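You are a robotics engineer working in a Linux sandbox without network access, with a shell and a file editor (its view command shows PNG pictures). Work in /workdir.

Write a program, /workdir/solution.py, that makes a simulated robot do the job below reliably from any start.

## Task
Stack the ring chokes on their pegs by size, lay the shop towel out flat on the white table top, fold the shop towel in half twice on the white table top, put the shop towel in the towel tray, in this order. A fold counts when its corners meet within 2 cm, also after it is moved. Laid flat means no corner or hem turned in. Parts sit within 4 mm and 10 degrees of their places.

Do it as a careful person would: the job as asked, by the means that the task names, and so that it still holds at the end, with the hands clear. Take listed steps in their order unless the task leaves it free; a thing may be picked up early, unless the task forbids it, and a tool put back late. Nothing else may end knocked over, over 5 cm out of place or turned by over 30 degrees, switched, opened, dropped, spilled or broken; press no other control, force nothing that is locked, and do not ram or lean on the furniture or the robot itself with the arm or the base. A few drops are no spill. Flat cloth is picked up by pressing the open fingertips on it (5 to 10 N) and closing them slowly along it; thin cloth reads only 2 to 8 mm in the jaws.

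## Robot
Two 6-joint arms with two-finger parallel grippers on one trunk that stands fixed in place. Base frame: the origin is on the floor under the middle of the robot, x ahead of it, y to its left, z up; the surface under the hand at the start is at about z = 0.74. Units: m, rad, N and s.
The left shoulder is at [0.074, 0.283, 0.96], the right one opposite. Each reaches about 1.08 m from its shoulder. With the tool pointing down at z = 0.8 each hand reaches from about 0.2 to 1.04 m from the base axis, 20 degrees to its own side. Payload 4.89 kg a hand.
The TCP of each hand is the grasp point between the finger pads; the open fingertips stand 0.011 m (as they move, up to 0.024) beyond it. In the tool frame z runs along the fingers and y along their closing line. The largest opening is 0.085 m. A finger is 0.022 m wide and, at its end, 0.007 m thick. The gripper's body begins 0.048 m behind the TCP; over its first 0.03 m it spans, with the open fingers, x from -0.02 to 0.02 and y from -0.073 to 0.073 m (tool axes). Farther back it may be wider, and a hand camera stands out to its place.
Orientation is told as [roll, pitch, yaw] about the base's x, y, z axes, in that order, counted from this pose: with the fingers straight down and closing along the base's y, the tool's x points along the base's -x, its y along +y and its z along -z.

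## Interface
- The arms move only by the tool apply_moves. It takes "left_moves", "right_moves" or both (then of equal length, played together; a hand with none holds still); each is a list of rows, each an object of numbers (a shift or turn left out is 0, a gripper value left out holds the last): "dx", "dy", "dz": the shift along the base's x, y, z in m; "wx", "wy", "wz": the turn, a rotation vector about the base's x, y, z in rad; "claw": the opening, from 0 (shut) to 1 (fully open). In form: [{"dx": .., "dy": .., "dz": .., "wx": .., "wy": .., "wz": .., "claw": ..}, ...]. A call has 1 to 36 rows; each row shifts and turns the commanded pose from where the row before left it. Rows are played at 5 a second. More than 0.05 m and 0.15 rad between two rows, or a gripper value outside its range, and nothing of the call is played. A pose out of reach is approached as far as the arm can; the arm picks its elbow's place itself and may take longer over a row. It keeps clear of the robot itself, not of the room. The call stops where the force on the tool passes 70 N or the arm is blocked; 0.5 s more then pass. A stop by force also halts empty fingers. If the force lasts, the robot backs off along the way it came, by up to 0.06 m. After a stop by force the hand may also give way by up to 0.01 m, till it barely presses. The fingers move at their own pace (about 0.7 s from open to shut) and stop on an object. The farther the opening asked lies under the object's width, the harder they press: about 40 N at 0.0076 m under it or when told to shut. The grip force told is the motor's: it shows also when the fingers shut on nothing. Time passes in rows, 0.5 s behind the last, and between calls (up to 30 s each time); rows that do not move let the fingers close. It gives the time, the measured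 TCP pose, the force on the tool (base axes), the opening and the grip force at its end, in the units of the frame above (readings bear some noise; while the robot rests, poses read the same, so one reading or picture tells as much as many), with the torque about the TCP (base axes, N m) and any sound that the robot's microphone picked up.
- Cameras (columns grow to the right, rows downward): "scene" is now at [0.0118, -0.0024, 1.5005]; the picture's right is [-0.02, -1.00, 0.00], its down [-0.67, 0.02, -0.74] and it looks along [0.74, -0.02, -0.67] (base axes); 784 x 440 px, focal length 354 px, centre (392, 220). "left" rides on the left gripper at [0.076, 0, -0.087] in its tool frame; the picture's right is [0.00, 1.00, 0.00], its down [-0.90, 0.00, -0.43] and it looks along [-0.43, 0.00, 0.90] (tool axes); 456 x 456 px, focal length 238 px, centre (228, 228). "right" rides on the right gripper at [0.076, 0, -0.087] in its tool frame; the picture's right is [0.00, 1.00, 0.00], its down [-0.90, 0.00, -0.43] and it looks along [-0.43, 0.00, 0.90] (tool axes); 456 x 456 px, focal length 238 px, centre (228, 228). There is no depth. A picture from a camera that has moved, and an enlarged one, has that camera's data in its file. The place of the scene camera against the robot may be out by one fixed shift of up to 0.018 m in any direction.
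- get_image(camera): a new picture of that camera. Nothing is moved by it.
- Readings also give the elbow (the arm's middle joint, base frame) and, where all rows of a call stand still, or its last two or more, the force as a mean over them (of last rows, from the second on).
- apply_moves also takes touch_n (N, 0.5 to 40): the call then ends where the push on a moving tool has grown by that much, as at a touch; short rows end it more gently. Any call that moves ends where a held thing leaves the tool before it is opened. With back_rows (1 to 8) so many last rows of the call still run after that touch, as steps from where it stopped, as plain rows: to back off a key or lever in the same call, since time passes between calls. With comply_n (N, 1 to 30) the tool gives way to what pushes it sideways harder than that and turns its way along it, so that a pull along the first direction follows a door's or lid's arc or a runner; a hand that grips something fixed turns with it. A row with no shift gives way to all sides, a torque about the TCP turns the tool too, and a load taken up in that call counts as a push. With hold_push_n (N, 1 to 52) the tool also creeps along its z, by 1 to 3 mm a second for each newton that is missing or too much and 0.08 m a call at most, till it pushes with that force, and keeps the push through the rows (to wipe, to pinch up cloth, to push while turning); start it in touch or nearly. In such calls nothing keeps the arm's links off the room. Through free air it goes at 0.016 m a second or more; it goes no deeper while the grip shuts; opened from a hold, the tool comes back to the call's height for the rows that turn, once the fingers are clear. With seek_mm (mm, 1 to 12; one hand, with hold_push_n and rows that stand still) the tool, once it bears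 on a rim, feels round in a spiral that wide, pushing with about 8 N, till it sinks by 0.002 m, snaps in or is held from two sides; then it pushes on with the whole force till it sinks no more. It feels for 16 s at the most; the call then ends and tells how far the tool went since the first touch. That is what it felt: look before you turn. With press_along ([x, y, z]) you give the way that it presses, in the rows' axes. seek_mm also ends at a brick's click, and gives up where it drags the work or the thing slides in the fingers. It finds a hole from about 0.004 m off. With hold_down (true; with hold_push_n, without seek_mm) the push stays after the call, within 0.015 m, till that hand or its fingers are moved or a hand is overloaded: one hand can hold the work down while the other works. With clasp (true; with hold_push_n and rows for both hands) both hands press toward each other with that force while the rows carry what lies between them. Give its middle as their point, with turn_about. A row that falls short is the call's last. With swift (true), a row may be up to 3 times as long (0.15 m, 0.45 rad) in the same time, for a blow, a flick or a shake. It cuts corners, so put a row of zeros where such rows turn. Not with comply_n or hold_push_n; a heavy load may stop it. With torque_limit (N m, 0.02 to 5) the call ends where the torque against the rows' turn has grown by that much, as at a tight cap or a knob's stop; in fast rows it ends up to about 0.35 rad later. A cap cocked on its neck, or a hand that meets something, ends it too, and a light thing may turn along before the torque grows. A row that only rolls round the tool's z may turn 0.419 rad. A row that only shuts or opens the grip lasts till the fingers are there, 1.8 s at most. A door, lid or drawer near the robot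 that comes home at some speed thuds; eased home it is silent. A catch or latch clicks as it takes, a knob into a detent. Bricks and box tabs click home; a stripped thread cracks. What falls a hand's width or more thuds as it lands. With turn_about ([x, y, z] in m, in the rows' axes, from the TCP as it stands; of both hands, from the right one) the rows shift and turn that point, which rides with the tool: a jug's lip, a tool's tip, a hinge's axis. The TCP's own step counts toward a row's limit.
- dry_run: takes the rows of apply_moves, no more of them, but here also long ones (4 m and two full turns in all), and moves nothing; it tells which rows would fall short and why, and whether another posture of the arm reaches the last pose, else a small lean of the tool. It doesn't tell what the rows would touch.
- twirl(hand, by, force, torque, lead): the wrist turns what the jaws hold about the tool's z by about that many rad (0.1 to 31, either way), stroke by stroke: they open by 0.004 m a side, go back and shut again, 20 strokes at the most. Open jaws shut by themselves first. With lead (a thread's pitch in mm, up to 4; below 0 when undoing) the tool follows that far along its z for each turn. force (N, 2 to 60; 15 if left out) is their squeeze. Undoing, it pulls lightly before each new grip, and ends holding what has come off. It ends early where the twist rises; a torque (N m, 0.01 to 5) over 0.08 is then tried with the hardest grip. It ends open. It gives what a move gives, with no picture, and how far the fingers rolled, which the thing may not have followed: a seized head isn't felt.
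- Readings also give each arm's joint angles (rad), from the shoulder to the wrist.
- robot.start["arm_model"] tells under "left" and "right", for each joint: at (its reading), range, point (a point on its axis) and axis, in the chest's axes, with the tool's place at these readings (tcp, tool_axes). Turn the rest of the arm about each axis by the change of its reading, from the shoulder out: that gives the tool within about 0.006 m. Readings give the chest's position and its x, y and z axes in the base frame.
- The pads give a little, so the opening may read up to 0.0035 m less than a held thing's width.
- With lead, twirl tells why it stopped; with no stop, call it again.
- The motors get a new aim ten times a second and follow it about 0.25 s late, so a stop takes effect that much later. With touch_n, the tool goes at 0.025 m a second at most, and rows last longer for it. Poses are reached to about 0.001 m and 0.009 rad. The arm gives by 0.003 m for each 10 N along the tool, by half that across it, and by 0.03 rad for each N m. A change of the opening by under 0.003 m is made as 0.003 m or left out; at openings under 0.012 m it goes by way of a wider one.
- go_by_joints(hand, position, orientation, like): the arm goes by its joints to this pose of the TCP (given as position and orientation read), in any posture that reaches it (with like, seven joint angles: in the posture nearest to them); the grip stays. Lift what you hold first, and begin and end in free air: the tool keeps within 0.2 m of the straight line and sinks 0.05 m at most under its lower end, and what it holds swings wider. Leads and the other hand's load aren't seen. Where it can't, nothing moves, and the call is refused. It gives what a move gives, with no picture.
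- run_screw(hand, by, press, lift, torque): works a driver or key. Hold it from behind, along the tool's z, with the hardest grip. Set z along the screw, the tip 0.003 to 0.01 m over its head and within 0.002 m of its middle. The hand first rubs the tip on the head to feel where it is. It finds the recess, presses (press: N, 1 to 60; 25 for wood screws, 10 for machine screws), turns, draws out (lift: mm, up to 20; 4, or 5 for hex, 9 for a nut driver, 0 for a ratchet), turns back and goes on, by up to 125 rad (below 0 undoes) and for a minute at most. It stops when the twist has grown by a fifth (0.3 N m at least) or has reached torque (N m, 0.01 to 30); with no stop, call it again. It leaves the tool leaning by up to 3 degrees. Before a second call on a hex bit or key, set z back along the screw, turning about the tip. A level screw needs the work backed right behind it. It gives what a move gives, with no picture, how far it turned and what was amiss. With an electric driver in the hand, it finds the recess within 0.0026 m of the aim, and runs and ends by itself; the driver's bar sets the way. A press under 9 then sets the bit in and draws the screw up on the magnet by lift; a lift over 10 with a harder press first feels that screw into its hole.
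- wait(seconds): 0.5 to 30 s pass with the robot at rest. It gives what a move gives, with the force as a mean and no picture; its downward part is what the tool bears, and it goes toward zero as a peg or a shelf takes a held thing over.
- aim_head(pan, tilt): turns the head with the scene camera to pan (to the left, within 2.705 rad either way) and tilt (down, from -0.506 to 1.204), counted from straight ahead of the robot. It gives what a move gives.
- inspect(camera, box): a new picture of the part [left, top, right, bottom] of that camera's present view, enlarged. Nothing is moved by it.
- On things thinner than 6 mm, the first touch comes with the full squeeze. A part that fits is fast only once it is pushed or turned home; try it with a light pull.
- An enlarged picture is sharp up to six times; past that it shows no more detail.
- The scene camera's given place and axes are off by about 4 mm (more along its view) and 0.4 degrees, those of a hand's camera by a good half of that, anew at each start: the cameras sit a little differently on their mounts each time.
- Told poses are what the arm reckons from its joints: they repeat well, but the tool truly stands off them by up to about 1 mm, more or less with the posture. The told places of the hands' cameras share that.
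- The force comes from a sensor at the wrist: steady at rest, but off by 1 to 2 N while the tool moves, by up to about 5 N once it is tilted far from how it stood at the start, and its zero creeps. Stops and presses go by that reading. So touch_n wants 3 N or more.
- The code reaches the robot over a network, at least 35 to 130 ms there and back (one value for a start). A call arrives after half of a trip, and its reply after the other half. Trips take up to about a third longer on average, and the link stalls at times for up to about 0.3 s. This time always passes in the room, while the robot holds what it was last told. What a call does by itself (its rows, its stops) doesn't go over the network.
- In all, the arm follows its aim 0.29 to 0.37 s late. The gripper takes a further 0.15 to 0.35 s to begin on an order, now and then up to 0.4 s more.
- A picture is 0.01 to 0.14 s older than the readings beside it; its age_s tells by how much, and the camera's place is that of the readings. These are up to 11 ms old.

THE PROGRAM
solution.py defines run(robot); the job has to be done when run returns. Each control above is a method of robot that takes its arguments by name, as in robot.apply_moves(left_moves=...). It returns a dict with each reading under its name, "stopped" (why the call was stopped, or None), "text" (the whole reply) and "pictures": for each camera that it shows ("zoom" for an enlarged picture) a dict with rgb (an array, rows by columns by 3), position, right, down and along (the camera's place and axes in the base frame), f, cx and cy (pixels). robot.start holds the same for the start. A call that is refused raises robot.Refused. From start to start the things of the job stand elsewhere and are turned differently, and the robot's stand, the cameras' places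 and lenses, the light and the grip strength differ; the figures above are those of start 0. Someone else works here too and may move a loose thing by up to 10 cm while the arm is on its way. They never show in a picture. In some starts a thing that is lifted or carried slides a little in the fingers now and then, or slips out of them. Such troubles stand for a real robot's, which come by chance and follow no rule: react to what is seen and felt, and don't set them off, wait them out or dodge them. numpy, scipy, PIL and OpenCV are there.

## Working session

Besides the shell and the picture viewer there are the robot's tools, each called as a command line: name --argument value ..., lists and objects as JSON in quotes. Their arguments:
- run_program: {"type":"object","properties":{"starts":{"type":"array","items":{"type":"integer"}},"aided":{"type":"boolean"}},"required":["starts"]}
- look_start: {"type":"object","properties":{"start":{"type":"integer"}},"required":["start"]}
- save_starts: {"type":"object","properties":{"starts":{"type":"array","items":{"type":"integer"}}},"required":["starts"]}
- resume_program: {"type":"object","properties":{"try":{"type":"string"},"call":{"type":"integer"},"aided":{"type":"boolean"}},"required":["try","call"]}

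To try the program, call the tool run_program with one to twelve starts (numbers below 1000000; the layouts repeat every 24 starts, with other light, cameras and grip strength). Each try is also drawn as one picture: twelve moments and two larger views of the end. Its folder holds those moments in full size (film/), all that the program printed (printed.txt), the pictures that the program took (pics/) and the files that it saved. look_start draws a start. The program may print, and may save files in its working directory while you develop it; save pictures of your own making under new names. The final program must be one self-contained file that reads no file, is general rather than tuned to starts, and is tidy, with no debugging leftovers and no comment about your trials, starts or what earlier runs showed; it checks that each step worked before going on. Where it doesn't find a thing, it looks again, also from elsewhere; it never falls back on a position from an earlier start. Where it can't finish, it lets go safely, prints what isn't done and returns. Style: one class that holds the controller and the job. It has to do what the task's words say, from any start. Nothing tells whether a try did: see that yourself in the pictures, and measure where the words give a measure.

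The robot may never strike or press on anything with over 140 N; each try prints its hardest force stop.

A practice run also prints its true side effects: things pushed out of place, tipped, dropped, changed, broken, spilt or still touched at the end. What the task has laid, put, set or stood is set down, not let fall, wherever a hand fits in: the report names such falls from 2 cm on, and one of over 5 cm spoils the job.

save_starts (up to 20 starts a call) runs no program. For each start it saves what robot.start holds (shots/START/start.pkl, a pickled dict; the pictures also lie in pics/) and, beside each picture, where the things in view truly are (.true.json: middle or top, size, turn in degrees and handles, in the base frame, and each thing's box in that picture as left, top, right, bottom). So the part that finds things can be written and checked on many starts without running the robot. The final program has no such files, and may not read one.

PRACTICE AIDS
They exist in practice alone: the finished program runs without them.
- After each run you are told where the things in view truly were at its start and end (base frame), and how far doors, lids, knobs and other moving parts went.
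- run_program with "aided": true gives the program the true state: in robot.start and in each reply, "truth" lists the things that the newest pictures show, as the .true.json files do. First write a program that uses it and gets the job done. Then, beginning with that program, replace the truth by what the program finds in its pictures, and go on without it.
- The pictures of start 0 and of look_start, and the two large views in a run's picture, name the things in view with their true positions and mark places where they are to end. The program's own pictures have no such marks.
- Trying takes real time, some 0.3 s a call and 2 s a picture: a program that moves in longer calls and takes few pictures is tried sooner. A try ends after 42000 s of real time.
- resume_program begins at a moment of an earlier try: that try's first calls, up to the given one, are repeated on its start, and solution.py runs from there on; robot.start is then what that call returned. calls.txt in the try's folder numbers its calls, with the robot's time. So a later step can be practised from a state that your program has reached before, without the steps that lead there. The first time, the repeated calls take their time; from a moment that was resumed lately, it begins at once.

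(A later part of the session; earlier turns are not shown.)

```bash
cd /workdir; cat dev/p_head.py dev/p_main.py dev/p_dev.py
```

```text
"""Stack the ring chokes on their pegs, lay the shop towel flat, fold it twice, put it in the tray.

A pose is (x, y, z, yaw, lean_x, lean_y): the TCP, the turn about the vertical, and the lean of
the fingers away from straight down, as a horizontal vector whose length is the angle.
Pictures are read by colour relative to the white table top, which cancels shadows and casts.
"""
from types import SimpleNamespace

import cv2
import numpy as np
from scipy import ndimage, optimize
from scipy.spatial.transform import Rotation

STEPS = ("stack the ring chokes", "lay the shop towel flat", "fold it twice", "put it in the towel tray")
HANDS = ("left", "right")
ROW_KEYS = ("dx", "dy", "dz", "wx", "wy", "wz")
SIDE = {"left": 1, "right": -1}
PARK = {"left": (0.50, 0.42, 1.02), "right": (0.46, -0.55, 1.02)}
DOWN = [0, 0, -1]
AHEAD = np.array([1.0, 0.0])
FULL_OPENING = 0.085
TIP = 0.024                                    # shut fingertips beyond the TCP
FINGER = 0.007                                 # a fingertip's thickness
PAD_GIVE = 0.0013                              # how far the hand goes on before a light touch is felt
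TABLE_HEIGHT = 0.74                            # first guess; it is measured by touch
BOARD_THICKNESS = 0.018
CHOKE_NAMES = ("small", "medium", "large")
CHOKE_RADIUS = (0.0173, 0.0222, 0.0274)
CHOKE_HEIGHT = (0.013, 0.016, 0.018)
TOWEL_LENGTH, TOWEL_WIDTH = 0.459, 0.351
LAYER = 0.002                                  # the cloth's thickness as it lies
TRAY_HEIGHT = 0.035
# Where the left hand looks at the chokes from: (shift from their middle, height, yaw).
CALIBRATION_VIEWS = (((0, 0.12), 0.18, -1.5), ((0, -0.2), 0.24, -1.5), ((-0.1, -0.22), 0.24, 0), ((-0.06, 0.2), 0.2, 0),
                     ((0, 0.12), 0.18, 1.5), ((0, -0.15), 0.24, 1.5), ((0, 0), 0.12, 1.5))
# By the number of layers: how far a hem is slid past the table's edge, and what it reads in the jaws.
OVERHANG = {1: 0.020, 2: 0.023, 4: 0.026}
HEM_READING = {1: (0.0003, 0.0028), 2: (0.0018, 0.0045), 4: (0.0028, 0.009)}
BITE = 0.018                                   # cloth between the pads
HOVER = 0.021                                  # the fingertips' height as they let go of a hem
SPRING = 0.005                                 # how far the cloth then springs on as it straightens
MARGIN = 0.020                                 # along a hem, from the corner to the pads' middle
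HEM_LEAN = 0.95
HEM_OPENING = 0.05
# Trailing hanging cloth onto a surface: (part of the way, part of the height).
TRAIL = ((0.015, 1.01), (0.14, 0.93), (0.26, 0.85), (0.57, 0.56), (0.86, 0.2), (0.965, 0.045), (1, 0))
# Carrying a hem over a fold: (part of the way, height over the fold's radius, lean). It comes down
# early and ends with a pull, for slack cloth would land wherever its slack takes it.
ARCH = ((0.01, 0.03, 0.9), (0.23, 0.51, 0.45), (0.445, 0.865, 0), (0.585, 0.735, 0), (0.725, 0.49, 0),
        (0.865, 0.185, 0), (0.93, 0, 0), (0.965, 0, 0), (1, 0, 0))


def unit(v):
    return np.asarray(v, float) / np.linalg.norm(v)


def heading(angle):
    return np.array([np.cos(angle), np.sin(angle)])


def bearing(v):
    return np.arctan2(v[1], v[0])


def left_of(v):
    return np.array([-v[1], v[0]])


def turned(v, angle):
    return np.cos(angle) * np.asarray(v) + np.sin(angle) * left_of(v)


def gap(a, b):
    return float(np.linalg.norm(np.subtract(a, b)))


def nearest(points, point):
    return points[np.linalg.norm(points - point, axis=1).argmin()]


def disc(radius):
    size = 2 * int(round(radius)) + 1
    return cv2.getStructuringElement(cv2.MORPH_ELLIPSE, (size, size))


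def morph(mask, operation, radius):
    return cv2.morphologyEx(mask.astype(np.uint8), operation, disc(radius)) > 0


def blobs(mask, least=1):
    """The connected parts of a mask with at least so many cells, largest first."""
    labels, _ = ndimage.label(mask)
    sizes = np.bincount(labels.ravel())[1:]
    return [labels == i + 1 for i in np.argsort(-sizes) if sizes[i] >= least]


def turn_of(pose):
    return Rotation.from_rotvec([pose[5], -pose[4], 0]) * Rotation.from_rotvec([0, 0, pose[3]])


def finger_axis(pose):
    return turn_of(pose).apply([0, 0, -1])


def tip_length(opening):
    """How far the fingertips stand beyond the TCP at an opening."""
    return TIP - 0.057 + np.sqrt(0.057 ** 2 - (opening / 2 - 0.0065) ** 2)


def pose_at(point, yaw, lean=(0, 0), beyond=TIP):
    """The pose that puts the spot `beyond` the TCP at a point."""
    pose = np.r_[point, yaw, lean].astype(float)
    pose[:3] -= beyond * finger_axis(pose)
    return pose


def project(pic, points):
    local = (np.asarray(points) - pic.position) @ pic.axes.T
    return pic.centre + pic.f * local[..., :2] / np.maximum(local[..., 2:], 1e-3)


def rays(pic, pixels):
    local = (np.asarray(pixels, float) - pic.centre) / pic.f
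    return local @ pic.axes[:2] + pic.axes[2]


def on_level(pic, pixels, z):
    """Where the rays through some pixels meet the height z."""
    ray = rays(pic, pixels)
    return pic.position + ray * (z - pic.position[2]) / np.minimum(ray[..., 2:], -1e-3)


def read(image, pixels):
    """An image's values at a 2-D array of pixels; NaN outside of it."""
    return cv2.remap(image.astype(np.float32), (pixels - 0.5).astype(np.float32), None,
                     cv2.INTER_LINEAR, borderValue=(np.nan,) * 4)


def top_view(pic, middle, half, z, cell):
    """A picture's colours redrawn on a level grid, whose first index runs along x."""
    counts = np.round(np.broadcast_to(half, 2) / cell).astype(int)
    steps = [np.arange(-n, n + 1) * cell for n in counts]
    xy = np.stack(np.meshgrid(*steps, indexing="ij"), -1) + np.asarray(middle)[:2]
    colours = read(pic.colours, project(pic, np.dstack([xy, np.full(xy.shape[:2], z)])))
    return SimpleNamespace(xy=xy, cell=cell, colours=colours)


def cell_values(view, grid, points):
    """The values of a top view's grid at some points."""
    index = (np.asarray(points)[..., :2] - view.xy[0, 0]) / view.cell
    return ndimage.map_coordinates(grid.astype(float), np.moveaxis(np.atleast_2d(index), -1, 0),
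                                   order=1, mode="nearest")


def is_table(colours, tolerance=0.06):
    return (np.hypot(colours[..., 0], colours[..., 1]) < tolerance) & (colours[..., 2] > -0.95)


def is_copper(colours):
    return (colours[..., 0] > 0.33) & (colours[..., 1] > 0.22)


def is_wood(colours):
    red, yellow = colours[..., 0], colours[..., 1]
    return (yellow > 0.14) & (red > 0.3 * yellow) & (red < 1.05 * yellow) & (red < 0.33)


def is_red(colours):
    return (colours[..., 0] > 0.33) & (colours[..., 1] < 0.3 * colours[..., 0])


def is_blue(colours):
    return (colours[..., 0] < -0.11) & (colours[..., 1] < -0.11)


def cloth_mask(view):
    """The cells of a top view that show the towel: red squares, pale stripes and a pale hem."""
    red, yellow = view.colours[..., 0], view.colours[..., 1]
    squares = morph(is_red(view.colours), cv2.MORPH_OPEN, 0.002 / view.cell)
    parts = blobs(morph(squares, cv2.MORPH_CLOSE, 0.009 / view.cell), 0.004 / view.cell ** 2)
    if not parts:
        return squares & False
    tinted = (red > 0.07) & (yellow < 0.07) & morph(parts[0], cv2.MORPH_DILATE, 0.012 / view.cell)
    cloth = morph(morph(parts[0] | tinted, cv2.MORPH_CLOSE, 0.002 / view.cell), cv2.MORPH_OPEN, 0.002 / view.cell)
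    return ndimage.binary_fill_holes(blobs(cloth)[0])


def outline_of(view, mask):
    """A mask's outline, anticlockwise, as points one millimetre apart."""
    contour = max(cv2.findContours(mask.astype(np.uint8), cv2.RETR_EXTERNAL, cv2.CHAIN_APPROX_NONE)[0], key=len)
    points = ndimage.gaussian_filter1d(view.xy[contour[:, 0, 1], contour[:, 0, 0]], 1, axis=0, mode="wrap")
    if cv2.contourArea(points.astype(np.float32), oriented=True) < 0:
        points = points[::-1]
    points = np.vstack([points, points[0]])
    run = np.r_[0, np.cumsum(np.linalg.norm(np.diff(points, axis=0), axis=1))]
    return np.transpose([np.interp(np.arange(0, run[-1], 0.001), run, part) for part in points.T])


def stretch(outline, index, first, last):
    """The part of an outline from `first` to `last` metres past one of its points."""
    return outline.take(index + np.linspace(first * 1000, last * 1000, 20).round().astype(int), axis=0, mode="wrap")


def direction(points):
    """The way that a run of points takes."""
    way = np.linalg.svd(points - points.mean(axis=0))[2][0]
    return way * np.sign(way @ (points[-1] - points[0]))


def missing_tip(outline, index):
    """How far a corner falls short of where its two sides would meet."""
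    sides = [stretch(outline, index, 0.025 * way, 0.085 * way) for way in (-1, 1)]
    normals = np.array([left_of(direction(side)) for side in sides])
    if abs(np.linalg.det(normals)) < 0.7:
        return np.inf
    tip = np.linalg.solve(normals, [normal @ side.mean(axis=0) for normal, side in zip(normals, sides)])
    inside = cv2.pointPolygonTest(outline.astype(np.float32), tuple(map(float, tip)), True)
    return max(0.0, -inside)



    # ---------------------------------------------------------------- the job

    def release(self):
        """Lower what the hands may hold till it touches, let go of it and draw the hands back."""
        holding = [hand for hand in HANDS if self.opening(hand) > 0.0003 and self.now[f"{hand}_grasp_force"] > 5]
        if holding:
            self.travel({hand: self.reaching(hand, pose_at(np.r_[np.maximum(self.tip(hand)[:2], self.table[0] + 0.1), self.table_z + 0.1],
                                                           self.pose(hand)[3])) for hand in holding})
            self.move({hand: [self.shifted(hand, (0, 0, -0.1))] for hand in holding}, step=0.005, touch_n=4)
            for hand in holding:
                self.grip([hand], self.opening(hand) + 0.015)
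        self.park()

    def prepare(self):
        """Find the table, feel its height, correct the cameras and find the pegs."""
        self.face_table()
        self.survey()
        self.feel_table(self.table[0] + (0.13, 0.7 * np.ptp(self.table[:, 1])))
        self.calibrate(self.survey())
        table = self.find_table(self.develop("scene", self.scene))
        self.table = self.table if table is None else table
        self.find_pegs()

    def work(self):
        done = dict.fromkeys(STEPS, False)
        stacked, flat, folded, in_tray = STEPS
        try:
            self.prepare()
            done[stacked] = self.stack_chokes()
            self.mark("RINGS")  # DEV
            self.see_workplace()
            self.feel_edge()
            for _ in range(3):
                self.lay_flat()
                done[flat] = True
                self.mark("FLAT")  # DEV
                done[folded] = self.fold_once() and self.fold_again()
                if done[folded]:
                    self.mark("FOLDED")  # DEV
                    done[in_tray] = self.put_in_tray()
                    break
        except (RuntimeError, self.robot.Refused) as trouble:
            print(f"Stopped, as {trouble}.")
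            try:
                self.release()
            except (RuntimeError, self.robot.Refused) as trouble:
                print(f"The hands could not be drawn back, as {trouble}.")
        undone = [step for step in STEPS if not done[step]]
        print(f"Not done: {'; '.join(undone)}." if undone else "The job is done.")


def run(robot):
    Job(robot).work()

# DEV section
import builtins, time
_log = open('log.txt', 'w')
np.set_printoptions(precision=4, suppress=True, linewidth=200, legacy='1.25')
def print(*a): builtins.print(*a, file=_log, flush=True)
class Spy:
    def __init__(s, robot):
        s.r = robot; s.start = robot.start; s.truth = robot.start.get('truth'); s.Refused = robot.Refused; s.n = 0; s.pics = 0
    def __getattr__(s, k):
        f = getattr(s.r, k)
        def g(**a):
            r = f(**a); s.n += 1
            if r.get('truth') is not None and k in ('inspect', 'get_image'): s.truth = r['truth']
            if k == 'apply_moves':
                for l in r['text'].split('\n'):
                    if 'out of reach' in l or 'sound' in l or 'clear' in l or 'blocked' in l or 'left the tool' in l: print('   !', s.n, l[:200])
            return r
        return g
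def vs_truth(self, p):
    T = [t for t in self.robot.truth or [] if 'choke' in t['name']]
    if not T: return ''
    t = min(T, key=lambda t: gap(t['centre'], p))
    return f"{t['name'][0]}{np.round((p - t['centre']) * 1000, 1)} tilt {t['tilt']}"
Job.vs_truth = vs_truth
def _tw(self): return next((t for t in self.robot.truth or [] if t['name'] == 'shop towel'), None)
def vs_towel(self, towel=None):
    t = _tw(self)
    if not t: return ''
    C = np.array(t['own_corners'])
    if towel is None:
        D = np.linalg.norm(C[:, None, :2] - C[None, :, :2], axis=-1)
        return f"open {t['lies_open']} maxgap {D.max() * 1000:.0f} " + str(np.round(C * 1000).astype(int).tolist()).replace(' ', '')
    return f"open {t['lies_open']} " + self.vs_points(towel.corners)
def vs_points(self, P):
    t = _tw(self)
    if not t: return ''
    C = np.array(t['own_corners']); out = []
    for p in P:
        c = C[np.linalg.norm(C[:, :2] - p, axis=1).argmin()]; out.append(np.round(np.r_[c[:2] - p, c[2] - .741] * 1000).astype(int).tolist())
    return 'true-seen ' + str(out).replace(' ', '')
def state(self, hs):
    return f"t{self.now['t']:.0f} n{self.robot.n} " + ' '.join(f"{h[0]}:w{self.opening(h)*1000:.1f} {str(np.round(self.tip(h)*1000).astype(int).tolist()).replace(' ', '')} lean{np.hypot(*self.pose(h)[4:]):.2f}" for h in hs)
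Job.vs_towel = vs_towel; Job.vs_points = vs_points; Job.state = state; Job.P = {}
def vs_tray(self):
    t = next((t for t in self.robot.truth or [] if t['name'] == 'towel tray' and 'centre' in t), None) or next((t for t in self.robot.truth or [] if t['name'] == 'towel tray'), None)
    return t and f"{t.get('centre', t.get('top'))} {t.get('yaw')}"
Job.vs_tray = vs_tray
import pickle
def peek(self, tag, hands=False):
    if hands:
        for h in HANDS: self.look(h, self.tip(h) + 0.06 * np.array([[1, 0, 1], [-1, 0, -0.5], [1, 0, -0.5], [-1, 0, 1]]))
    self.look_around('scene', (0.8, -0.08), 0.28, 0.76); print(' ', tag, self.state(HANDS), self.vs_towel())
def mark(self, tag):
    print(tag, self.state([]), round(time.time() - _T0), self.vs_towel())
    pickle.dump({k: v for k, v in self.__dict__.items() if k not in ('robot', 'overview', 'now')} | {'start': {k: self.robot.start[k] for k in ('arm_model', 'chest position')}}, open('state.pkl', 'wb'))
Job.peek = peek; Job.mark = mark; _T0 = time.time()
def start_no(job):
    M={0.68195853: 0, 0.55486599: 1, 0.61155852: 2, 0.57885576: 3, 0.56176049: 4, 0.55285867: 5, 0.5183513: 6, 0.54235302: 7, 0.67415687: 8, 0.64956822: 9, 0.63737033: 10, 0.57556285: 11, 0.69096143: 12, 0.61746569: 13, 0.67575349: 14, 0.57746182: 15, 0.55845132: 16, 0.55236207: 17, 0.59376589: 18, 0.53375754: 19, 0.52436469: 20, 0.60935282: 21, 0.51826973: 22, 0.5137521: 23}
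    s=job.robot.start; k=s['left_position'][0]+s['right_position'][0]*1e-4
    return M[min(M,key=lambda a:abs(a-k))]
def variant(job): pass
def run(robot):
    job = Job(Spy(robot)); variant(job); job.work()
    job.look_around('scene', (0.8, -0.45), 0.25); job.mark('END'); print(_tw(job))
    builtins.print(open('log.txt').read().split('\n')[-4][:200])
```

```bash
cd /workdir; cat dev/f1.py dev/f2.py; python3 dev/f1.py 030; python3 dev/f2.py 030; python3 dev/f1.py 027; python3 dev/f2.py 027
```

```text
import sys,re,glob,numpy as np
np.set_printoptions(linewidth=200,precision=0,suppress=True)
def C(l): return np.array(eval(l.split()[-1]))
def tips(l): return np.array([eval(t) for t in re.findall(r'w[\d.]+ (\[.*?\])',l)])
def nums(l): return np.array([float(v) for v in re.search(r'\[(.*?)\]',l).group(1).split()])
for f in sorted(glob.glob(f'runs/{sys.argv[1]}_start*/log.txt'),key=lambda f:int(re.search(r'start(\d+)',f).group(1))):
    L=open(f).read().split('\n'); n=re.search(r'start(\d+)',f).group(1)
    I=[i for i,l in enumerate(L) if l.startswith('  plan')]
    if not I: continue
    i=I[0]; e=[l for l in L[:i] if l.startswith('  ends')][-1]; c0=C(e); tk=L[i-1]; c1=C(tk); T=tips(tk); P=nums(L[i]); ov=next(l for l in L[i:] if l.startswith('  over')); c2=C(ov); E=tips(ov); c3=C(next(l for l in L[i:] if l.startswith('  folded')))
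    S=P[4:12].reshape(4,2); s=f'{n:>3}'
    for k,(a,b,sa,sb) in enumerate(((3,2,0,3),(0,1,1,2))):
        bite=(T[k,0]-c1[a,0])*.81+(c1[a,2]-T[k,2])*.58; b2=np.hypot(c2[a,0]-E[k,0],c2[a,2]-E[k,2])
        s+=f' | {"LR"[k]} farerr{S[sb,0]-c0[b,0]:3.0f} hemerr{nums(e)[2*k]-c0[a,0]:3.0f} len{c0[b,0]-c0[a,0]:4d} tip{T[k,0]} far-end{c0[b,0]-E[k,0]:3d} bite{bite:3.0f},{b2:3.0f} lean{float(re.findall(r"lean([.0-9]+)",ov)[k]):.2f} K{c3[a,0]-E[k,0]-b2:3.0f} creep{c3[b,0]-c0[b,0]:2d} res{c3[a,0]-c3[b,0]:4d} z{c3[a,2]-741}'
    print(s)
import sys,re,glob,numpy as np
def C(l): return np.array(eval(l.split()[-1]))
def tips(l): return np.array([eval(t) for t in re.findall(r'w[\d.]+ (\[.*?\])',l)])
def nums(l): return np.array([float(v) for v in re.search(r'\[(.*?)\]',l).group(1).split()])
for f in sorted(glob.glob(f'runs/{sys.argv[1]}_start*/log.txt'),key=lambda f:int(re.search(r'start(\d+)',f).group(1))):
    L=open(f).read().split('\n'); n=re.search(r'start(\d+)',f).group(1)
    I=[i for i,l in enumerate(L) if l.startswith('  plan')]
    if len(I)<2: continue
    i=I[-1]; e=[l for l in L[:i] if l.startswith('  ends')][-1]; c0=C(e); P=nums(L[i]); ov=next(l for l in L[i:] if l.startswith('  over')); c2=C(ov); E=tips(ov)[0]; fo=next(l for l in L[i:] if l.startswith('  folded')); c3=C(fo)
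    S=P[4:12].reshape(4,2); b=np.hypot(c2[:,0]-E[0],c2[:,2]-E[2]); m=np.argsort(c0[:,0])[:2]; st=np.argsort(c0[:,0])[2:]
    print(f'{n:>3} farerr{S[3,0]-c0[:,0].max():3.0f} hemerr{nums(e)[0]-c0[:,0].min():3.0f} far-end{c0[:,0].max()-E[0]:3d} bite',np.round(b[m]).astype(int),'K',np.round(c3[m,0]-E[0]-b[m]).astype(int),'creep',(c3-c0)[st,0],'moved-still',np.round(c3[m,:2].mean(0)-c3[st,:2].mean(0),1),'sides',nums(next(l for l in L[i:] if l.startswith('  folded') and nums(l)[1]>-100)))
100 | L farerr  0 hemerr  0 len 461 tip588 far-end 32 bite 19, 18 lean0.33 K  7 creep 0 res  -7 z2 | R farerr  2 hemerr-10 len 458 tip588 far-end 20 bite 16, 15 lean0.21 K  9 creep 1 res   3 z2
107 | L farerr  1 hemerr  4 len 460 tip588 far-end 30 bite 19, 18 lean0.36 K  6 creep 0 res  -6 z2 | R farerr  3 hemerr -5 len 459 tip588 far-end 16 bite 19, 18 lean0.22 K  6 creep 0 res   8 z1
110 | L farerr -1 hemerr  1 len 460 tip588 far-end 34 bite 20, 19 lean0.33 K 15 creep 2 res  -2 z2 | R farerr  0 hemerr -7 len 459 tip589 far-end 23 bite 17, 16 lean0.21 K 11 creep 0 res   4 z1
112 | L farerr -2 hemerr -1 len 461 tip588 far-end 36 bite 21, 22 lean0.30 K 17 creep-3 res   6 z1 | R farerr  2 hemerr -7 len 458 tip588 far-end 22 bite 19, 20 lean0.20 K 14 creep-1 res  13 z1
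115 | L farerr  1 hemerr  1 len 460 tip589 far-end 34 bite 21, 21 lean0.30 K 13 creep 2 res  -2 z2 | R farerr  2 hemerr -8 len 459 tip589 far-end 22 bite 17, 16 lean0.21 K 10 creep 0 res   4 z1
116 | L farerr  1 hemerr  0 len 460 tip588 far-end 32 bite 19, 19 lean0.32 K 17 creep-1 res   5 z1 | R farerr  5 hemerr -7 len 458 tip588 far-end 20 bite 20, 19 lean0.20 K 17 creep-1 res  17 z0
117 | L farerr  2 hemerr  3 len 461 tip588 far-end 31 bite 20, 20 lean0.33 K 14 creep 0 res   3 z1 | R farerr  6 hemerr -5 len 459 tip588 far-end 19 bite 18, 17 lean0.20 K 11 creep 0 res   9 z1
119 | L farerr  0 hemerr  4 len 460 tip588 far-end 33 bite 20, 21 lean0.24 K 13 creep 0 res   1 z2 | R farerr  2 hemerr -8 len 458 tip589 far-end 19 bite 17, 16 lean0.26 K 10 creep 0 res   7 z1
127 | L farerr -2 hemerr -1 len 460 tip589 far-end 36 bite 21, 21 lean0.33 K 17 creep-1 res   3 z2 | R farerr -1 hemerr -9 len 459 tip587 far-end 22 bite 17, 18 lean0.21 K 11 creep-1 res   8 z1
133 | L farerr -1 hemerr  2 len 461 tip587 far-end 34 bite 20, 19 lean0.33 K  8 creep-1 res  -6 z2 | R farerr  0 hemerr -6 len 460 tip587 far-end 21 bite 17, 19 lean0.20 K  7 creep-1 res   6 z1
135 | L farerr -1 hemerr  1 len 460 tip588 far-end 36 bite 19, 21 lean0.24 K 12 creep 0 res  -3 z2 | R farerr  2 hemerr -9 len 458 tip589 far-end 22 bite 16, 16 lean0.27 K 11 creep 0 res   5 z1
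138 | L farerr -2 hemerr -1 len 460 tip589 far-end 34 bite 22, 22 lean0.29 K 15 creep-1 res   4 z1 | R farerr -1 hemerr -9 len 459 tip589 far-end 22 bite 16, 16 lean0.21 K 12 creep 0 res   6 z1
100 farerr -3 hemerr -5 far-end 36 bite [24 15] K [11 16] creep [-2 -2] moved-still [ 3.5 -4. ] sides [-1. 14. -2. -3.]
107 farerr -2 hemerr -2 far-end 34 bite [24 16] K [ 9 15] creep [-3 -4] moved-still [ 5.  -4.5] sides [-0. 30. -2. -2.]
110 farerr -3 hemerr -3 far-end 35 bite [21 15] K [12 16] creep [-2 -2] moved-still [ 3.5 -5. ] sides [-3. 27. -1. -2.]
112 farerr -4 hemerr-10 far-end 48 bite [24 15] K [ 9 15] creep [-1 -2] moved-still [-10.    2.5] sides [-1. 20. -0. -0.]
115 farerr -3 hemerr -4 far-end 35 bite [23 15] K [10 16] creep [-3 -3] moved-still [ 4.5 -4. ] sides [-0. 25. -1. -1.]
116 farerr -5 hemerr -7 far-end 36 bite [22 16] K [ 9 14] creep [-3 -2] moved-still [0.  0.5] sides [-3. 26.  6. -7.]
117 farerr -1 hemerr -3 far-end 33 bite [22 16] K [ 9 14] creep [-2 -1] moved-still [ 3. -1.] sides [-3. 32.  6. -5.]
119 farerr -4 hemerr -3 far-end 38 bite [24 16] K [10 16] creep [-2 -2] moved-still [ 2.  -4.5] sides [-1. 30.  6. -7.]
127 farerr -4 hemerr -6 far-end 35 bite [22 15] K [10 16] creep [-3 -2] moved-still [ 3.  -6.5] sides [ -0.  27.   9. -10.]
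133 farerr -3 hemerr -3 far-end 34 bite [24 15] K [10 16] creep [-3 -3] moved-still [ 5.5 -6. ] sides [-2. 17. -2. -2.]
135 farerr -4 hemerr -6 far-end 39 bite [22 16] K [10 14] creep [-3 -3] moved-still [-1. -4.] sides [-2. 22.  0. -4.]
138 farerr -5 hemerr -5 far-end 36 bite [23 14] K [12 18] creep [-3 -3] moved-still [ 6.  -6.5] sides [-2. 28.  9. -7.]
  0 | L farerr  0 hemerr  2 len 461 tip588 far-end 33 bite 16, 16 lean0.32 K  9 creep 0 res  -8 z2 | R farerr  4 hemerr -6 len 460 tip588 far-end 20 bite 18, 17 lean0.20 K  7 creep 0 res   4 z1
  1 | L farerr  2 hemerr  4 len 460 tip589 far-end 33 bite 20, 20 lean0.33 K 14 creep 0 res   1 z2 | R farerr  2 hemerr -5 len 459 tip588 far-end 18 bite 14, 12 lean0.24 K 13 creep-1 res   8 z1
  9 | L farerr -1 hemerr -2 len 459 tip588 far-end 36 bite 20, 20 lean0.30 K 14 creep 1 res  -3 z2 | R farerr  0 hemerr -8 len 459 tip589 far-end 23 bite 18, 17 lean0.21 K  9 creep 0 res   3 z1
 17 | L farerr -1 hemerr  2 len 461 tip589 far-end 32 bite 22, 21 lean0.24 K 15 creep-1 res   5 z1 | R farerr  1 hemerr -8 len 459 tip589 far-end 18 bite 18, 18 lean0.27 K 10 creep 0 res  10 z1
 34 | L farerr -2 hemerr  1 len 461 tip589 far-end 35 bite 22, 20 lean0.33 K 18 creep-2 res   5 z1 | R farerr  2 hemerr -6 len 459 tip588 far-end 19 bite 19, 18 lean0.21 K 11 creep 0 res  10 z1
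 36 | L farerr  0 hemerr  2 len 460 tip588 far-end 31 bite 21, 21 lean0.33 K 14 creep 0 res   4 z1 | R farerr  0 hemerr -5 len 460 tip588 far-end 20 bite 16, 16 lean0.21 K 11 creep 0 res   7 z1
 37 | L farerr  0 hemerr  3 len 460 tip589 far-end 35 bite 19, 18 lean0.34 K  6 creep 0 res -11 z2 | R farerr  4 hemerr -7 len 459 tip588 far-end 19 bite 16, 17 lean0.20 K  7 creep 1 res   4 z1
 46 | L farerr -2 hemerr  0 len 460 tip588 far-end 37 bite 19, 19 lean0.30 K  6 creep 0 res -12 z2 | R farerr -1 hemerr-11 len 460 tip589 far-end 26 bite 17, 17 lean0.20 K  8 creep 0 res  -1 z1
  0 farerr -2 hemerr -3 far-end 30 bite [23 15] K [11 17] creep [-3 -2] moved-still [ 8.5 -4. ] sides [-1. 24. -3.  2.]
  1 farerr -2 hemerr -4 far-end 34 bite [22 15] K [10 16] creep [-1  0] moved-still [1. 6.] sides [-2. 32. -1. -3.]
  9 farerr -3 hemerr -7 far-end 38 bite [23 15] K [11 17] creep [-3 -2] moved-still [ 2.  -1.5] sides [ 1. 18. -2. -5.]
 17 farerr -4 hemerr -6 far-end 34 bite [20 13] K [11 15] creep [-2 -2] moved-still [2.5 7. ] sides [-3. 36.  0. -4.]
 34 farerr -3 hemerr -5 far-end 36 bite [22 15] K [10 16] creep [-1  0] moved-still [-0.5  7. ] sides [-3. 34. -1. -8.]
 36 farerr -3 hemerr -4 far-end 35 bite [23 15] K [10 16] creep [-2 -1] moved-still [3. 6.] sides [-0. 27. -2. -2.]
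 37 farerr -3 hemerr -3 far-end 35 bite [26 19] K [ 8 13] creep [-4 -4] moved-still [ 5.5 -2. ] sides [-0. 13. -3. -3.]
 46 farerr -5 hemerr -6 far-end 38 bite [26 16] K [ 9 15] creep [-2 -1] moved-still [ 0.5 -4.5] sides [ 2. 11. -3. -6.]
```

```bash
cd /workdir; grep -v '^   !' runs/030_start112/log.txt | sed -n '/^FLAT/,$p' | cut -c1-260
```

```text
FLAT t538 n258  2874 open 1.0 maxgap 589 [[609,-258,741],[1069,-242,744],[1070,108,741],[610,95,744]]
  ends [ 612.   75.  608. -236.] open 1.0 maxgap 589 [[609,-258,741],[1069,-242,744],[1070,108,741],[610,95,744]]
  press t546 n263 l:w0.0 [647,74,742] lean0.00 r:w0.0 [644,-236,741] lean0.00 [5.1, 5.3]
  slid t548 n264 l:w0.0 [605,74,742] lean0.00 r:w0.0 [605,-236,741] lean0.00 None
  ends [ 567.   83.  566. -236.] open 1.0 maxgap 588 [[573,-258,731],[1031,-241,744],[1029,114,741],[568,93,741]]
  take t563 n272 l:w2.0 [588,83,747] lean0.95 r:w2.0 [588,-236,747] lean0.96 open 1.0 maxgap 586 [[573,-257,758],[1030,-240,744],[1026,115,741],[571,91,759]]
  plan [ 993.   95. 1009. -227.  563.  103.  569. -256. 1033. -239. 1027.  113.    0.]
  over t569 n276 l:w1.5 [993,95,765] lean0.30 r:w1.5 [1009,-228,764] lean0.20 open 0.51 maxgap 364 [[1005,-248,784],[1030,-240,744],[1026,115,741],[986,102,786]]
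  folded [ 10.  -9.  10. -20.] 0.995 [2. 6. 6. 5.] 11 t579 n280  open 0.52 maxgap 364 [[1043,-249,742],[1030,-240,741],[1026,115,741],[1032,103,742]]
  press t588 n284 l:w0.0 [993,76,744] lean0.30 r:w0.0 [852,-210,742] lean0.03 [5.0, 4.7]
  slid t596 n285 l:w0.0 [644,44,746] lean0.31 r:w0.0 [930,-96,742] lean0.03 None
  folded [-5. 20. -4. 11.] 1.031 [3. 9. 1. 4.] 18 t602 n290  open 0.51 maxgap 364 [[969,94,742],[960,80,741],[605,77,741],[616,82,742]]
  ends [ 605.   56.  600. -127.] open 0.51 maxgap 364 [[969,94,742],[960,80,741],[605,77,741],[616,82,742]]
  press t610 n294 l:w0.0 [644,55,743] lean0.01 r:w0.0 [637,-129,742] lean0.00 [4.8, 4.4]
  slid t612 n295 l:w0.0 [605,57,743] lean0.00 r:w0.0 [604,-128,742] lean0.00 None
  ends [ 558.   61.  563. -126.] open 0.52 maxgap 362 [[929,107,742],[919,93,741],[568,78,731],[576,83,741]]
  take t627 n303 l:w2.4 [588,61,747] lean0.95 r:w2.4 [588,-126,747] lean0.95 open 0.51 maxgap 359 [[927,104,742],[917,91,741],[569,75,760],[575,80,757]]
  plan [ 881.   80.  904. -110.  558.   81.  571. -147.  949. -119.  925.  106.    0.]
  over t632 n307 l:w2.4 [881,80,765] lean0.00 r:w2.4 [904,-109,765] lean0.00 open 0.26 maxgap 47 [[927,104,742],[918,91,741],[881,94,789],[882,100,780]]
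  folded [  -3. -155.    1. -175.] 0.524 [2. 4. 0. 2.] 20 t642 n311  open 0.27 maxgap 16 [[927,104,742],[918,91,741],[914,98,746],[911,102,745]]
  folded [-1. 20. -0. -0.] 1.039 [1. 4. 0. 2.] 20 t642 n312  open 0.27 maxgap 16 [[927,104,742],[918,91,741],[914,98,746],[911,102,745]]
FOLDED t642 n312  3772 open 0.27 maxgap 16 [[927,104,742],[918,91,741],[914,98,746],[911,102,745]]
  folded [-2. 20. -0. -1.] 1.038 [1. 4. 0. 2.] 19 t642 n314  open 0.27 maxgap 16 [[927,104,742],[918,91,741],[914,98,746],[911,102,745]]
  press t652 n317 r:w85.1 [848,-16,730] lean0.00 [4.9]
  slid t666 n319 r:w85.6 [701,69,730] lean0.01 None
  tray [ 796. -537.  150.  129.    0.] [0.795, -0.535, 0.757] -90.0
  tray [ 798. -213.  151.  133.   13.] [0.796, -0.212, 0.744] -90.0
  ends [633. 165. 609. -17.] open 0.27 maxgap 16 [[608,-39,742],[619,-27,741],[622,-34,746],[624,-39,745]]
  press t698 n330 l:w0.0 [673,160,743] lean0.00 r:w0.0 [649,-22,744] lean0.00 [5.1, 4.9]
  slid t700 n331 l:w0.0 [604,167,743] lean0.00 r:w0.0 [606,-16,744] lean0.00 None
  ends [555. 170. 560. -16.] open 0.26 maxgap 16 [[567,-38,738],[577,-25,738],[580,-32,746],[583,-36,744]]
  take t717 n339 l:w4.0 [588,170,748] lean0.95 r:w4.4 [589,-17,748] lean0.96 open 0.26 maxgap 15 [[569,-36,762],[578,-24,754],[578,-30,756],[581,-35,754]]
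  hang t727 n343 l:w4.0 [914,-123,968] lean0.60 r:w4.0 [915,-312,965] lean0.30 open 0.06 maxgap 13 [[909,-332,988],[910,-319,977],[913,-326,977],[913,-331,973]]
  in t734 n347 l:w4.0 [741,-123,765] lean0.75 r:w4.0 [742,-315,767] lean0.75 open 0.25 maxgap 15 [[725,-334,785],[732,-321,775],[734,-328,777],[736,-333,773]]
  within [-39.  -9.]
  folded [-7. 23.  5. -1.] 1.117 [9. 4. 0. 6.] 6 t743 n355  open 0.27 maxgap 20 [[707,-334,746],[718,-323,745],[726,-329,750],[727,-333,749]]
  tray [ 797. -212.  151.  132.    0.] [0.796, -0.212, 0.744] -90.0
  tray [ 798. -539.  150.  129.    0.] [0.796, -0.537, 0.757] -90.0
The job is done.
END t761 n361  4582 open 0.26 maxgap 20 [[707,-659,746],[718,-648,745],[726,-654,750],[727,-658,749]]
{'name': 'shop towel', 'centre': [0.798, -0.54, 0.748], 'corners': [[0.881, -0.42, 0.756], [0.704, -0.434, 0.766], [0.707, -0.659, 0.746], [0.893, -0.648, 0.749]], 'top_z': 0.766, 'own_corners': [[0.707, -0.659, 0.746], [0.718, -0.648, 0.745], [0.726, -0.654, 
```

```bash
cd /workdir; cat dev/p_core.py
```

```text
class Job:
    def __init__(self, robot):
        self.robot = robot
        self.now = robot.start
        self.table_z = TABLE_HEIGHT
        self.table = None                      # (near, right) and (far, left) corner of the top
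        self.mount = {camera: np.zeros(6) for camera in HANDS + ("scene",)}
        self.white = {}
        self.scene = robot.start["pictures"]["scene"]
        self.hand_view = {hand: self.camera_in_tool(hand) for hand in HANDS}
        self.overview = None
        self.pegs = None
        self.board = None
        self.tray = None
        self.edge = self.felt_edge = None      # the table's near edge, as seen and as felt
        self.towel_spot = None
        self.hem_end = 0                       # in the second fold the hems lie left (0) or right (1)

    # ---------------------------------------------------------------- moving

    def pose(self, hand):
        turn = Rotation.from_euler("xyz", self.now[f"{hand}_orientation"])
        axis = turn.apply([0, 0, -1])
        lean = axis[:2] * np.arccos(np.clip(-axis[2], -1, 1)) / max(np.hypot(*axis[:2]), 1e-9)
        yaw = (turn_of(np.r_[0, 0, 0, 0, lean]).inv() * turn).as_rotvec()[2]
        return np.r_[self.now[f"{hand}_position"], yaw, lean]

    def tip(self, hand):
        return self.pose(hand)[:3] + TIP * finger_axis(self.pose(hand))

    def opening(self, hand):
        return self.now[f"{hand}_gripper_width"]

    def force(self, hand):
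        return np.array(self.now[f"{hand}_force"])

    def play(self, rows, **options):
        """Play rows for one or both hands; returns why they were stopped, or None."""
        for first in range(0, max(map(len, rows.values())), 36):
            calls = {f"{hand}_moves": part[first:first + 36] for hand, part in rows.items()}
            self.now = self.robot.apply_moves(**calls, **options)
            if self.now["stopped"]:
                return self.now["stopped"]
        return None

    def move(self, paths, step=0.048, opening=None, gradually=False, rest=1, **options):
        """Lead the hands together through their poses; returns why they were stopped, or None."""
        legs = {hand: np.vstack([self.pose(hand), path]) for hand, path in paths.items()}
        spans = np.array([np.diff(leg, axis=0) for leg in legs.values()])
        turns = np.abs(spans[..., 3]) + np.linalg.norm(spans[..., 4:], axis=-1)
        needed = np.maximum(np.linalg.norm(spans[..., :3], axis=-1) / step, turns / 0.145)
        marks = np.r_[0, np.cumsum(np.maximum(np.ceil(needed.max(axis=0)), 1))]
        rows = {}
        for hand, leg in legs.items():
            poses = np.array([np.interp(np.arange(marks[-1] + 1), marks, part) for part in leg.T]).T
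            shifts = [np.r_[b[:3] - a[:3], (turn_of(b) * turn_of(a).inv()).as_rotvec()]
                      for a, b in zip(poses, poses[1:])] + [np.zeros(6)] * rest
            rows[hand] = [dict(zip(ROW_KEYS, map(float, shift))) for shift in shifts]
            if opening is not None:
                widths = np.linspace(self.opening(hand), opening, len(poses) if gradually else 2)[1:]
                for row, width in zip(rows[hand], widths):
                    row["claw"] = float(np.clip(width / FULL_OPENING, 0, 1))
        return self.play(rows, **options)

    def follow(self, paths, **options):
        """Like move, but it goes on where the robot reports that cloth has left a hand."""
        hand = next(iter(paths))
        for _ in range(4):
            leg = np.vstack([self.pose(hand), paths[hand]])
            stopped = self.move(paths, **options)
            if "left the tool" not in (stopped or ""):
                break
            leg = (leg - self.pose(hand)) * (1, 1, 1, 0.1, 0, 0)
            away = np.linalg.norm(leg, axis=1)
            done = (away[:-1] + away[1:] - np.linalg.norm(np.diff(leg, axis=0), axis=1)).argmin()
            paths = {name: path[done:] for name, path in paths.items()}
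        return stopped

    def grip(self, hands, opening):
        return self.play({hand: [{"claw": min(1.0, opening / FULL_OPENING)}] for hand in hands})

    def shifted(self, hand, shift):
        return self.pose(hand) + np.r_[shift, 0, 0, 0]

    def settle_at(self, hand, pose):
        """Bring the hand exactly to a pose that it is already close to."""
        for _ in range(3):
            if gap(self.pose(hand)[:3], pose[:3]) < 0.0004:
                break
            self.move({hand: [pose]})

    def spare_reach(self, hand, pose):
        """How much farther the arm could stretch at a pose; below zero it is out of reach."""
        model = self.robot.start["arm_model"][hand]
        points, normal = np.array(model["point"]), unit(model["axis"][1])
        links = np.diff(points[[1, 3, 4]], axis=0)
        arm = np.linalg.norm(links - np.outer(links @ normal, normal), axis=1).sum()
        sideways = (points[5] - points[0]) @ normal
        axis = finger_axis(pose)
        wrist = pose[:3] - (points[5][2] - model["tcp"][2]) * axis
        wrist = wrist - self.robot.start["chest position"] - points[0]
        plane = bearing(wrist) - np.arcsin(sideways / np.hypot(*wrist[:2]))
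        normal = np.r_[left_of(heading(plane)), 0]
        wrist = wrist - sideways * normal - gap(points[6][:2], points[5][:2]) * unit(np.cross(axis, normal))
        return arm - 0.003 - np.linalg.norm(wrist)

    def outward(self, hand, point):
        return unit(np.asarray(point)[:2] - self.robot.start["arm_model"][hand]["point"][0][:2])

    def within_reach(self, hand, pose, direction=None):
        """The pose, leaned about the fingertips just enough to be reached; None if it can't be."""
        pose = np.asarray(pose, float)
        tip = pose[:3] + TIP * finger_axis(pose)
        direction = self.outward(hand, tip) if direction is None else direction
        for angle in np.arange(0, 0.9, 0.03):
            leaned = pose_at(tip, pose[3], pose[4:] + angle * direction)
            if self.spare_reach(hand, leaned) > 0:
                return leaned
        return None

    def travel(self, goals, opening=None, height=0.10):
        """Go to poses by way of a safe height of the fingertips over the table."""
        paths = {}
        for hand, goal in goals.items():
            ends = np.array([self.pose(hand), goal], float)
            ends[:, 2] = np.maximum(ends[:, 2], self.table_z + height + TIP)
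            ends = [self.within_reach(hand, end) for end in ends]
            if any(end is None for end in ends):
                raise RuntimeError(f"{np.round(goal[:3], 2)} is out of the {hand} hand's reach")
            paths[hand] = ends + [goal]
        return self.move(paths, opening=opening)

    def park(self, hands=HANDS):
        away = {hand: np.r_[PARK[hand], self.pose(hand)[3], 0, 0]
                for hand in hands if gap(self.pose(hand)[:3], PARK[hand]) > 0.02}
        if away:
            self.travel(away)

    # ---------------------------------------------------------------- looking

    def camera_in_tool(self, hand):
        told = self.robot.start["pictures"][hand]
        back = Rotation.from_euler("xyz", self.robot.start[f"{hand}_orientation"]).inv()
        return SimpleNamespace(
            position=back.apply(told["position"] - np.array(self.robot.start[f"{hand}_position"])),
            axes=back.apply([told["right"], told["down"], told["along"]]),
            f=told["f"], centre=np.array([told["cx"], told["cy"]]), shape=told["rgb"].shape)

    @staticmethod
    def mounted(told, mount):
        """A picture's camera, corrected by a shift and a turn in its own axes."""
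        axes = np.array([told["right"], told["down"], told["along"]])
        return SimpleNamespace(position=told["position"] + mount[:3] @ axes,
                               axes=Rotation.from_rotvec(mount[3:]).as_matrix() @ axes,
                               f=told["f"], centre=np.array([told["cx"], told["cy"]]), told=told)

    def develop(self, camera, told):
        """A picture with its corrected camera and its (red, yellow, light) relative to the table."""
        pic = self.mounted(told, self.mount[camera])
        logs = np.log(told["rgb"].astype(np.float32) + 4)
        colours = np.dstack([logs[..., 0] - logs[..., 1], logs[..., 1] - logs[..., 2], logs.max(axis=2)])
        colours = cv2.GaussianBlur(colours, (0, 0), 1.0)
        pixels = np.stack(np.meshgrid(*(np.arange(0, n, 3) for n in colours.shape[1::-1])), -1)
        spots = on_level(pic, pixels, self.table_z)[..., :2]
        low, high = self.table if self.table is not None else ((0.6, -0.5), (1.1, 0.5))
        seen = colours[::3, ::3][((spots > low) & (spots < high)).all(axis=-1)]
        white = self.white.get(camera, np.array([0.1, 0.1, 4.7]))
        near = np.hypot(*(seen[:, :2] - white[:2]).T) < (0.05 if camera in self.white else 0.2)
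        seen = seen[near & (seen[:, 2] > white[2] - 0.6)]
        if len(seen) > 1000:
            counts, reds, yellows = np.histogram2d(seen[:, 0], seen[:, 1], bins=24)
            i, j = np.unravel_index(ndimage.gaussian_filter(counts, 1).argmax(), counts.shape)
            white = np.median(seen[np.hypot(seen[:, 0] - reds[i], seen[:, 1] - yellows[j]) < 0.04], axis=0)
            self.white[camera] = white
        pic.colours = colours - white.astype(np.float32)
        return pic

    def look(self, camera, points):
        """An enlarged picture of the part of a camera's view that holds some points."""
        if camera == "scene":
            lens, shape = self.mounted(self.scene, self.mount[camera]), self.scene["rgb"].shape
        else:
            fixed, pose = self.hand_view[camera], self.pose(camera)
            lens = SimpleNamespace(position=pose[:3] + turn_of(pose).apply(fixed.position), f=fixed.f,
                                   axes=turn_of(pose).apply(fixed.axes), centre=fixed.centre)
            shape = fixed.shape
        pixels, size = project(lens, points), np.array(shape[1::-1])
        span = size * np.clip((np.ptp(pixels, axis=0) / size).max(), 1 / 6, 1)
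        corner = np.clip((pixels.min(axis=0) + pixels.max(axis=0) - span) / 2, 0, size - span)
        reply = self.robot.inspect(camera=camera, box=[int(v) for v in np.r_[corner, corner + span]])
        return self.develop(camera, reply["pictures"]["zoom"])

    def look_around(self, camera, middle, half, z=None):
        corners = np.asarray(middle)[:2] + half * np.array([[1, 1], [1, -1], [-1, 1], [-1, -1]])
        return self.look(camera, np.c_[corners, np.full(4, self.table_z if z is None else z)])

    def find_table(self, pic):
        view = top_view(pic, (0.9, 0), (0.6, 1.1), self.table_z, 0.004)
        towel = morph(is_red(view.colours), cv2.MORPH_DILATE, 3)
        parts = blobs(morph(is_table(view.colours, 0.035) | towel, cv2.MORPH_OPEN, 4), 5000)
        if not parts:
            return None
        top = morph(parts[0], cv2.MORPH_CLOSE, 8)
        bounds = []
        for axis in (0, 1):
            values = np.ma.array(view.xy[..., axis], mask=~top)
            bounds.append([np.percentile(values.min(axis=axis).compressed(), 35),
                           np.percentile(values.max(axis=axis).compressed(), 65)])
        return np.array(bounds).T

    def face_table(self):
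        """Turn the head to the table and find the edges of its top."""
        self.park()
        for pan in (0.0, -0.4, 0.4):
            self.now = self.robot.aim_head(pan=pan, tilt=0.75)
            self.now = self.robot.wait(seconds=0.5)
            self.scene = self.robot.get_image(camera="scene")["pictures"]["scene"]
            self.table = self.find_table(self.develop("scene", self.scene))
            if self.table is not None:
                return
        raise RuntimeError("the white table top was not found")

    def survey(self):
        """With the hands out of the way, a top view of the whole table."""
        self.park()
        middle, half = self.table.mean(axis=0), np.ptp(self.table, axis=0) / 2
        pic = self.look_around("scene", middle, half)
        self.overview = self.table_view(pic, middle, half, self.table_z + 0.008, 0.002)
        return pic

    def table_view(self, pic, middle, half, z, cell):
        """A top view in which all that lies beyond the table's edges is blank."""
        view = top_view(pic, middle, half, z, cell)
        below = on_level(pic, project(pic, np.dstack([view.xy, np.full(view.xy.shape[:2], z)])), self.table_z)
        inside = (below[..., :2] > self.table[0] + 0.004) & (below[..., :2] < self.table[1] - 0.004)
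        view.colours[~inside.all(axis=-1)] = np.nan
        return view

    def free_spot(self, hand, near, radius):
        """The bare spot of the table nearest to a point that the hand reaches with ease."""
        view = self.overview
        room = ndimage.distance_transform_edt(np.pad(is_table(view.colours), 1))[1:-1, 1:-1] * view.cell
        spots, room = view.xy[::4, ::4].reshape(-1, 2), room[::4, ::4].ravel()
        cost = np.linalg.norm(spots - near[:2], axis=1) + 30 * np.maximum(radius - room, 0)
        for spot in spots[np.argsort(cost)]:
            beside_pegs = self.pegs and min(gap(spot, peg.xy) for peg in self.pegs) < 0.11
            if not beside_pegs and self.spare_reach(hand, np.r_[spot, self.table_z + 0.15, 0, 0, 0]) > 0.02:
                return spot
        raise RuntimeError("there is no free spot on the table")

    def feel_table(self, near):
        spot = self.free_spot("left", near, 0.06)
        self.travel({"left": pose_at(np.r_[spot, self.table_z + 0.03], 0)}, opening=0.02)
        if not self.move({"left": [self.shifted("left", (0, 0, -0.06))]}, step=0.004, touch_n=4):
            raise RuntimeError("the table was not felt where it was seen")
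        self.table_z = self.pose("left")[2] - tip_length(self.opening("left")) + 0.0003
```

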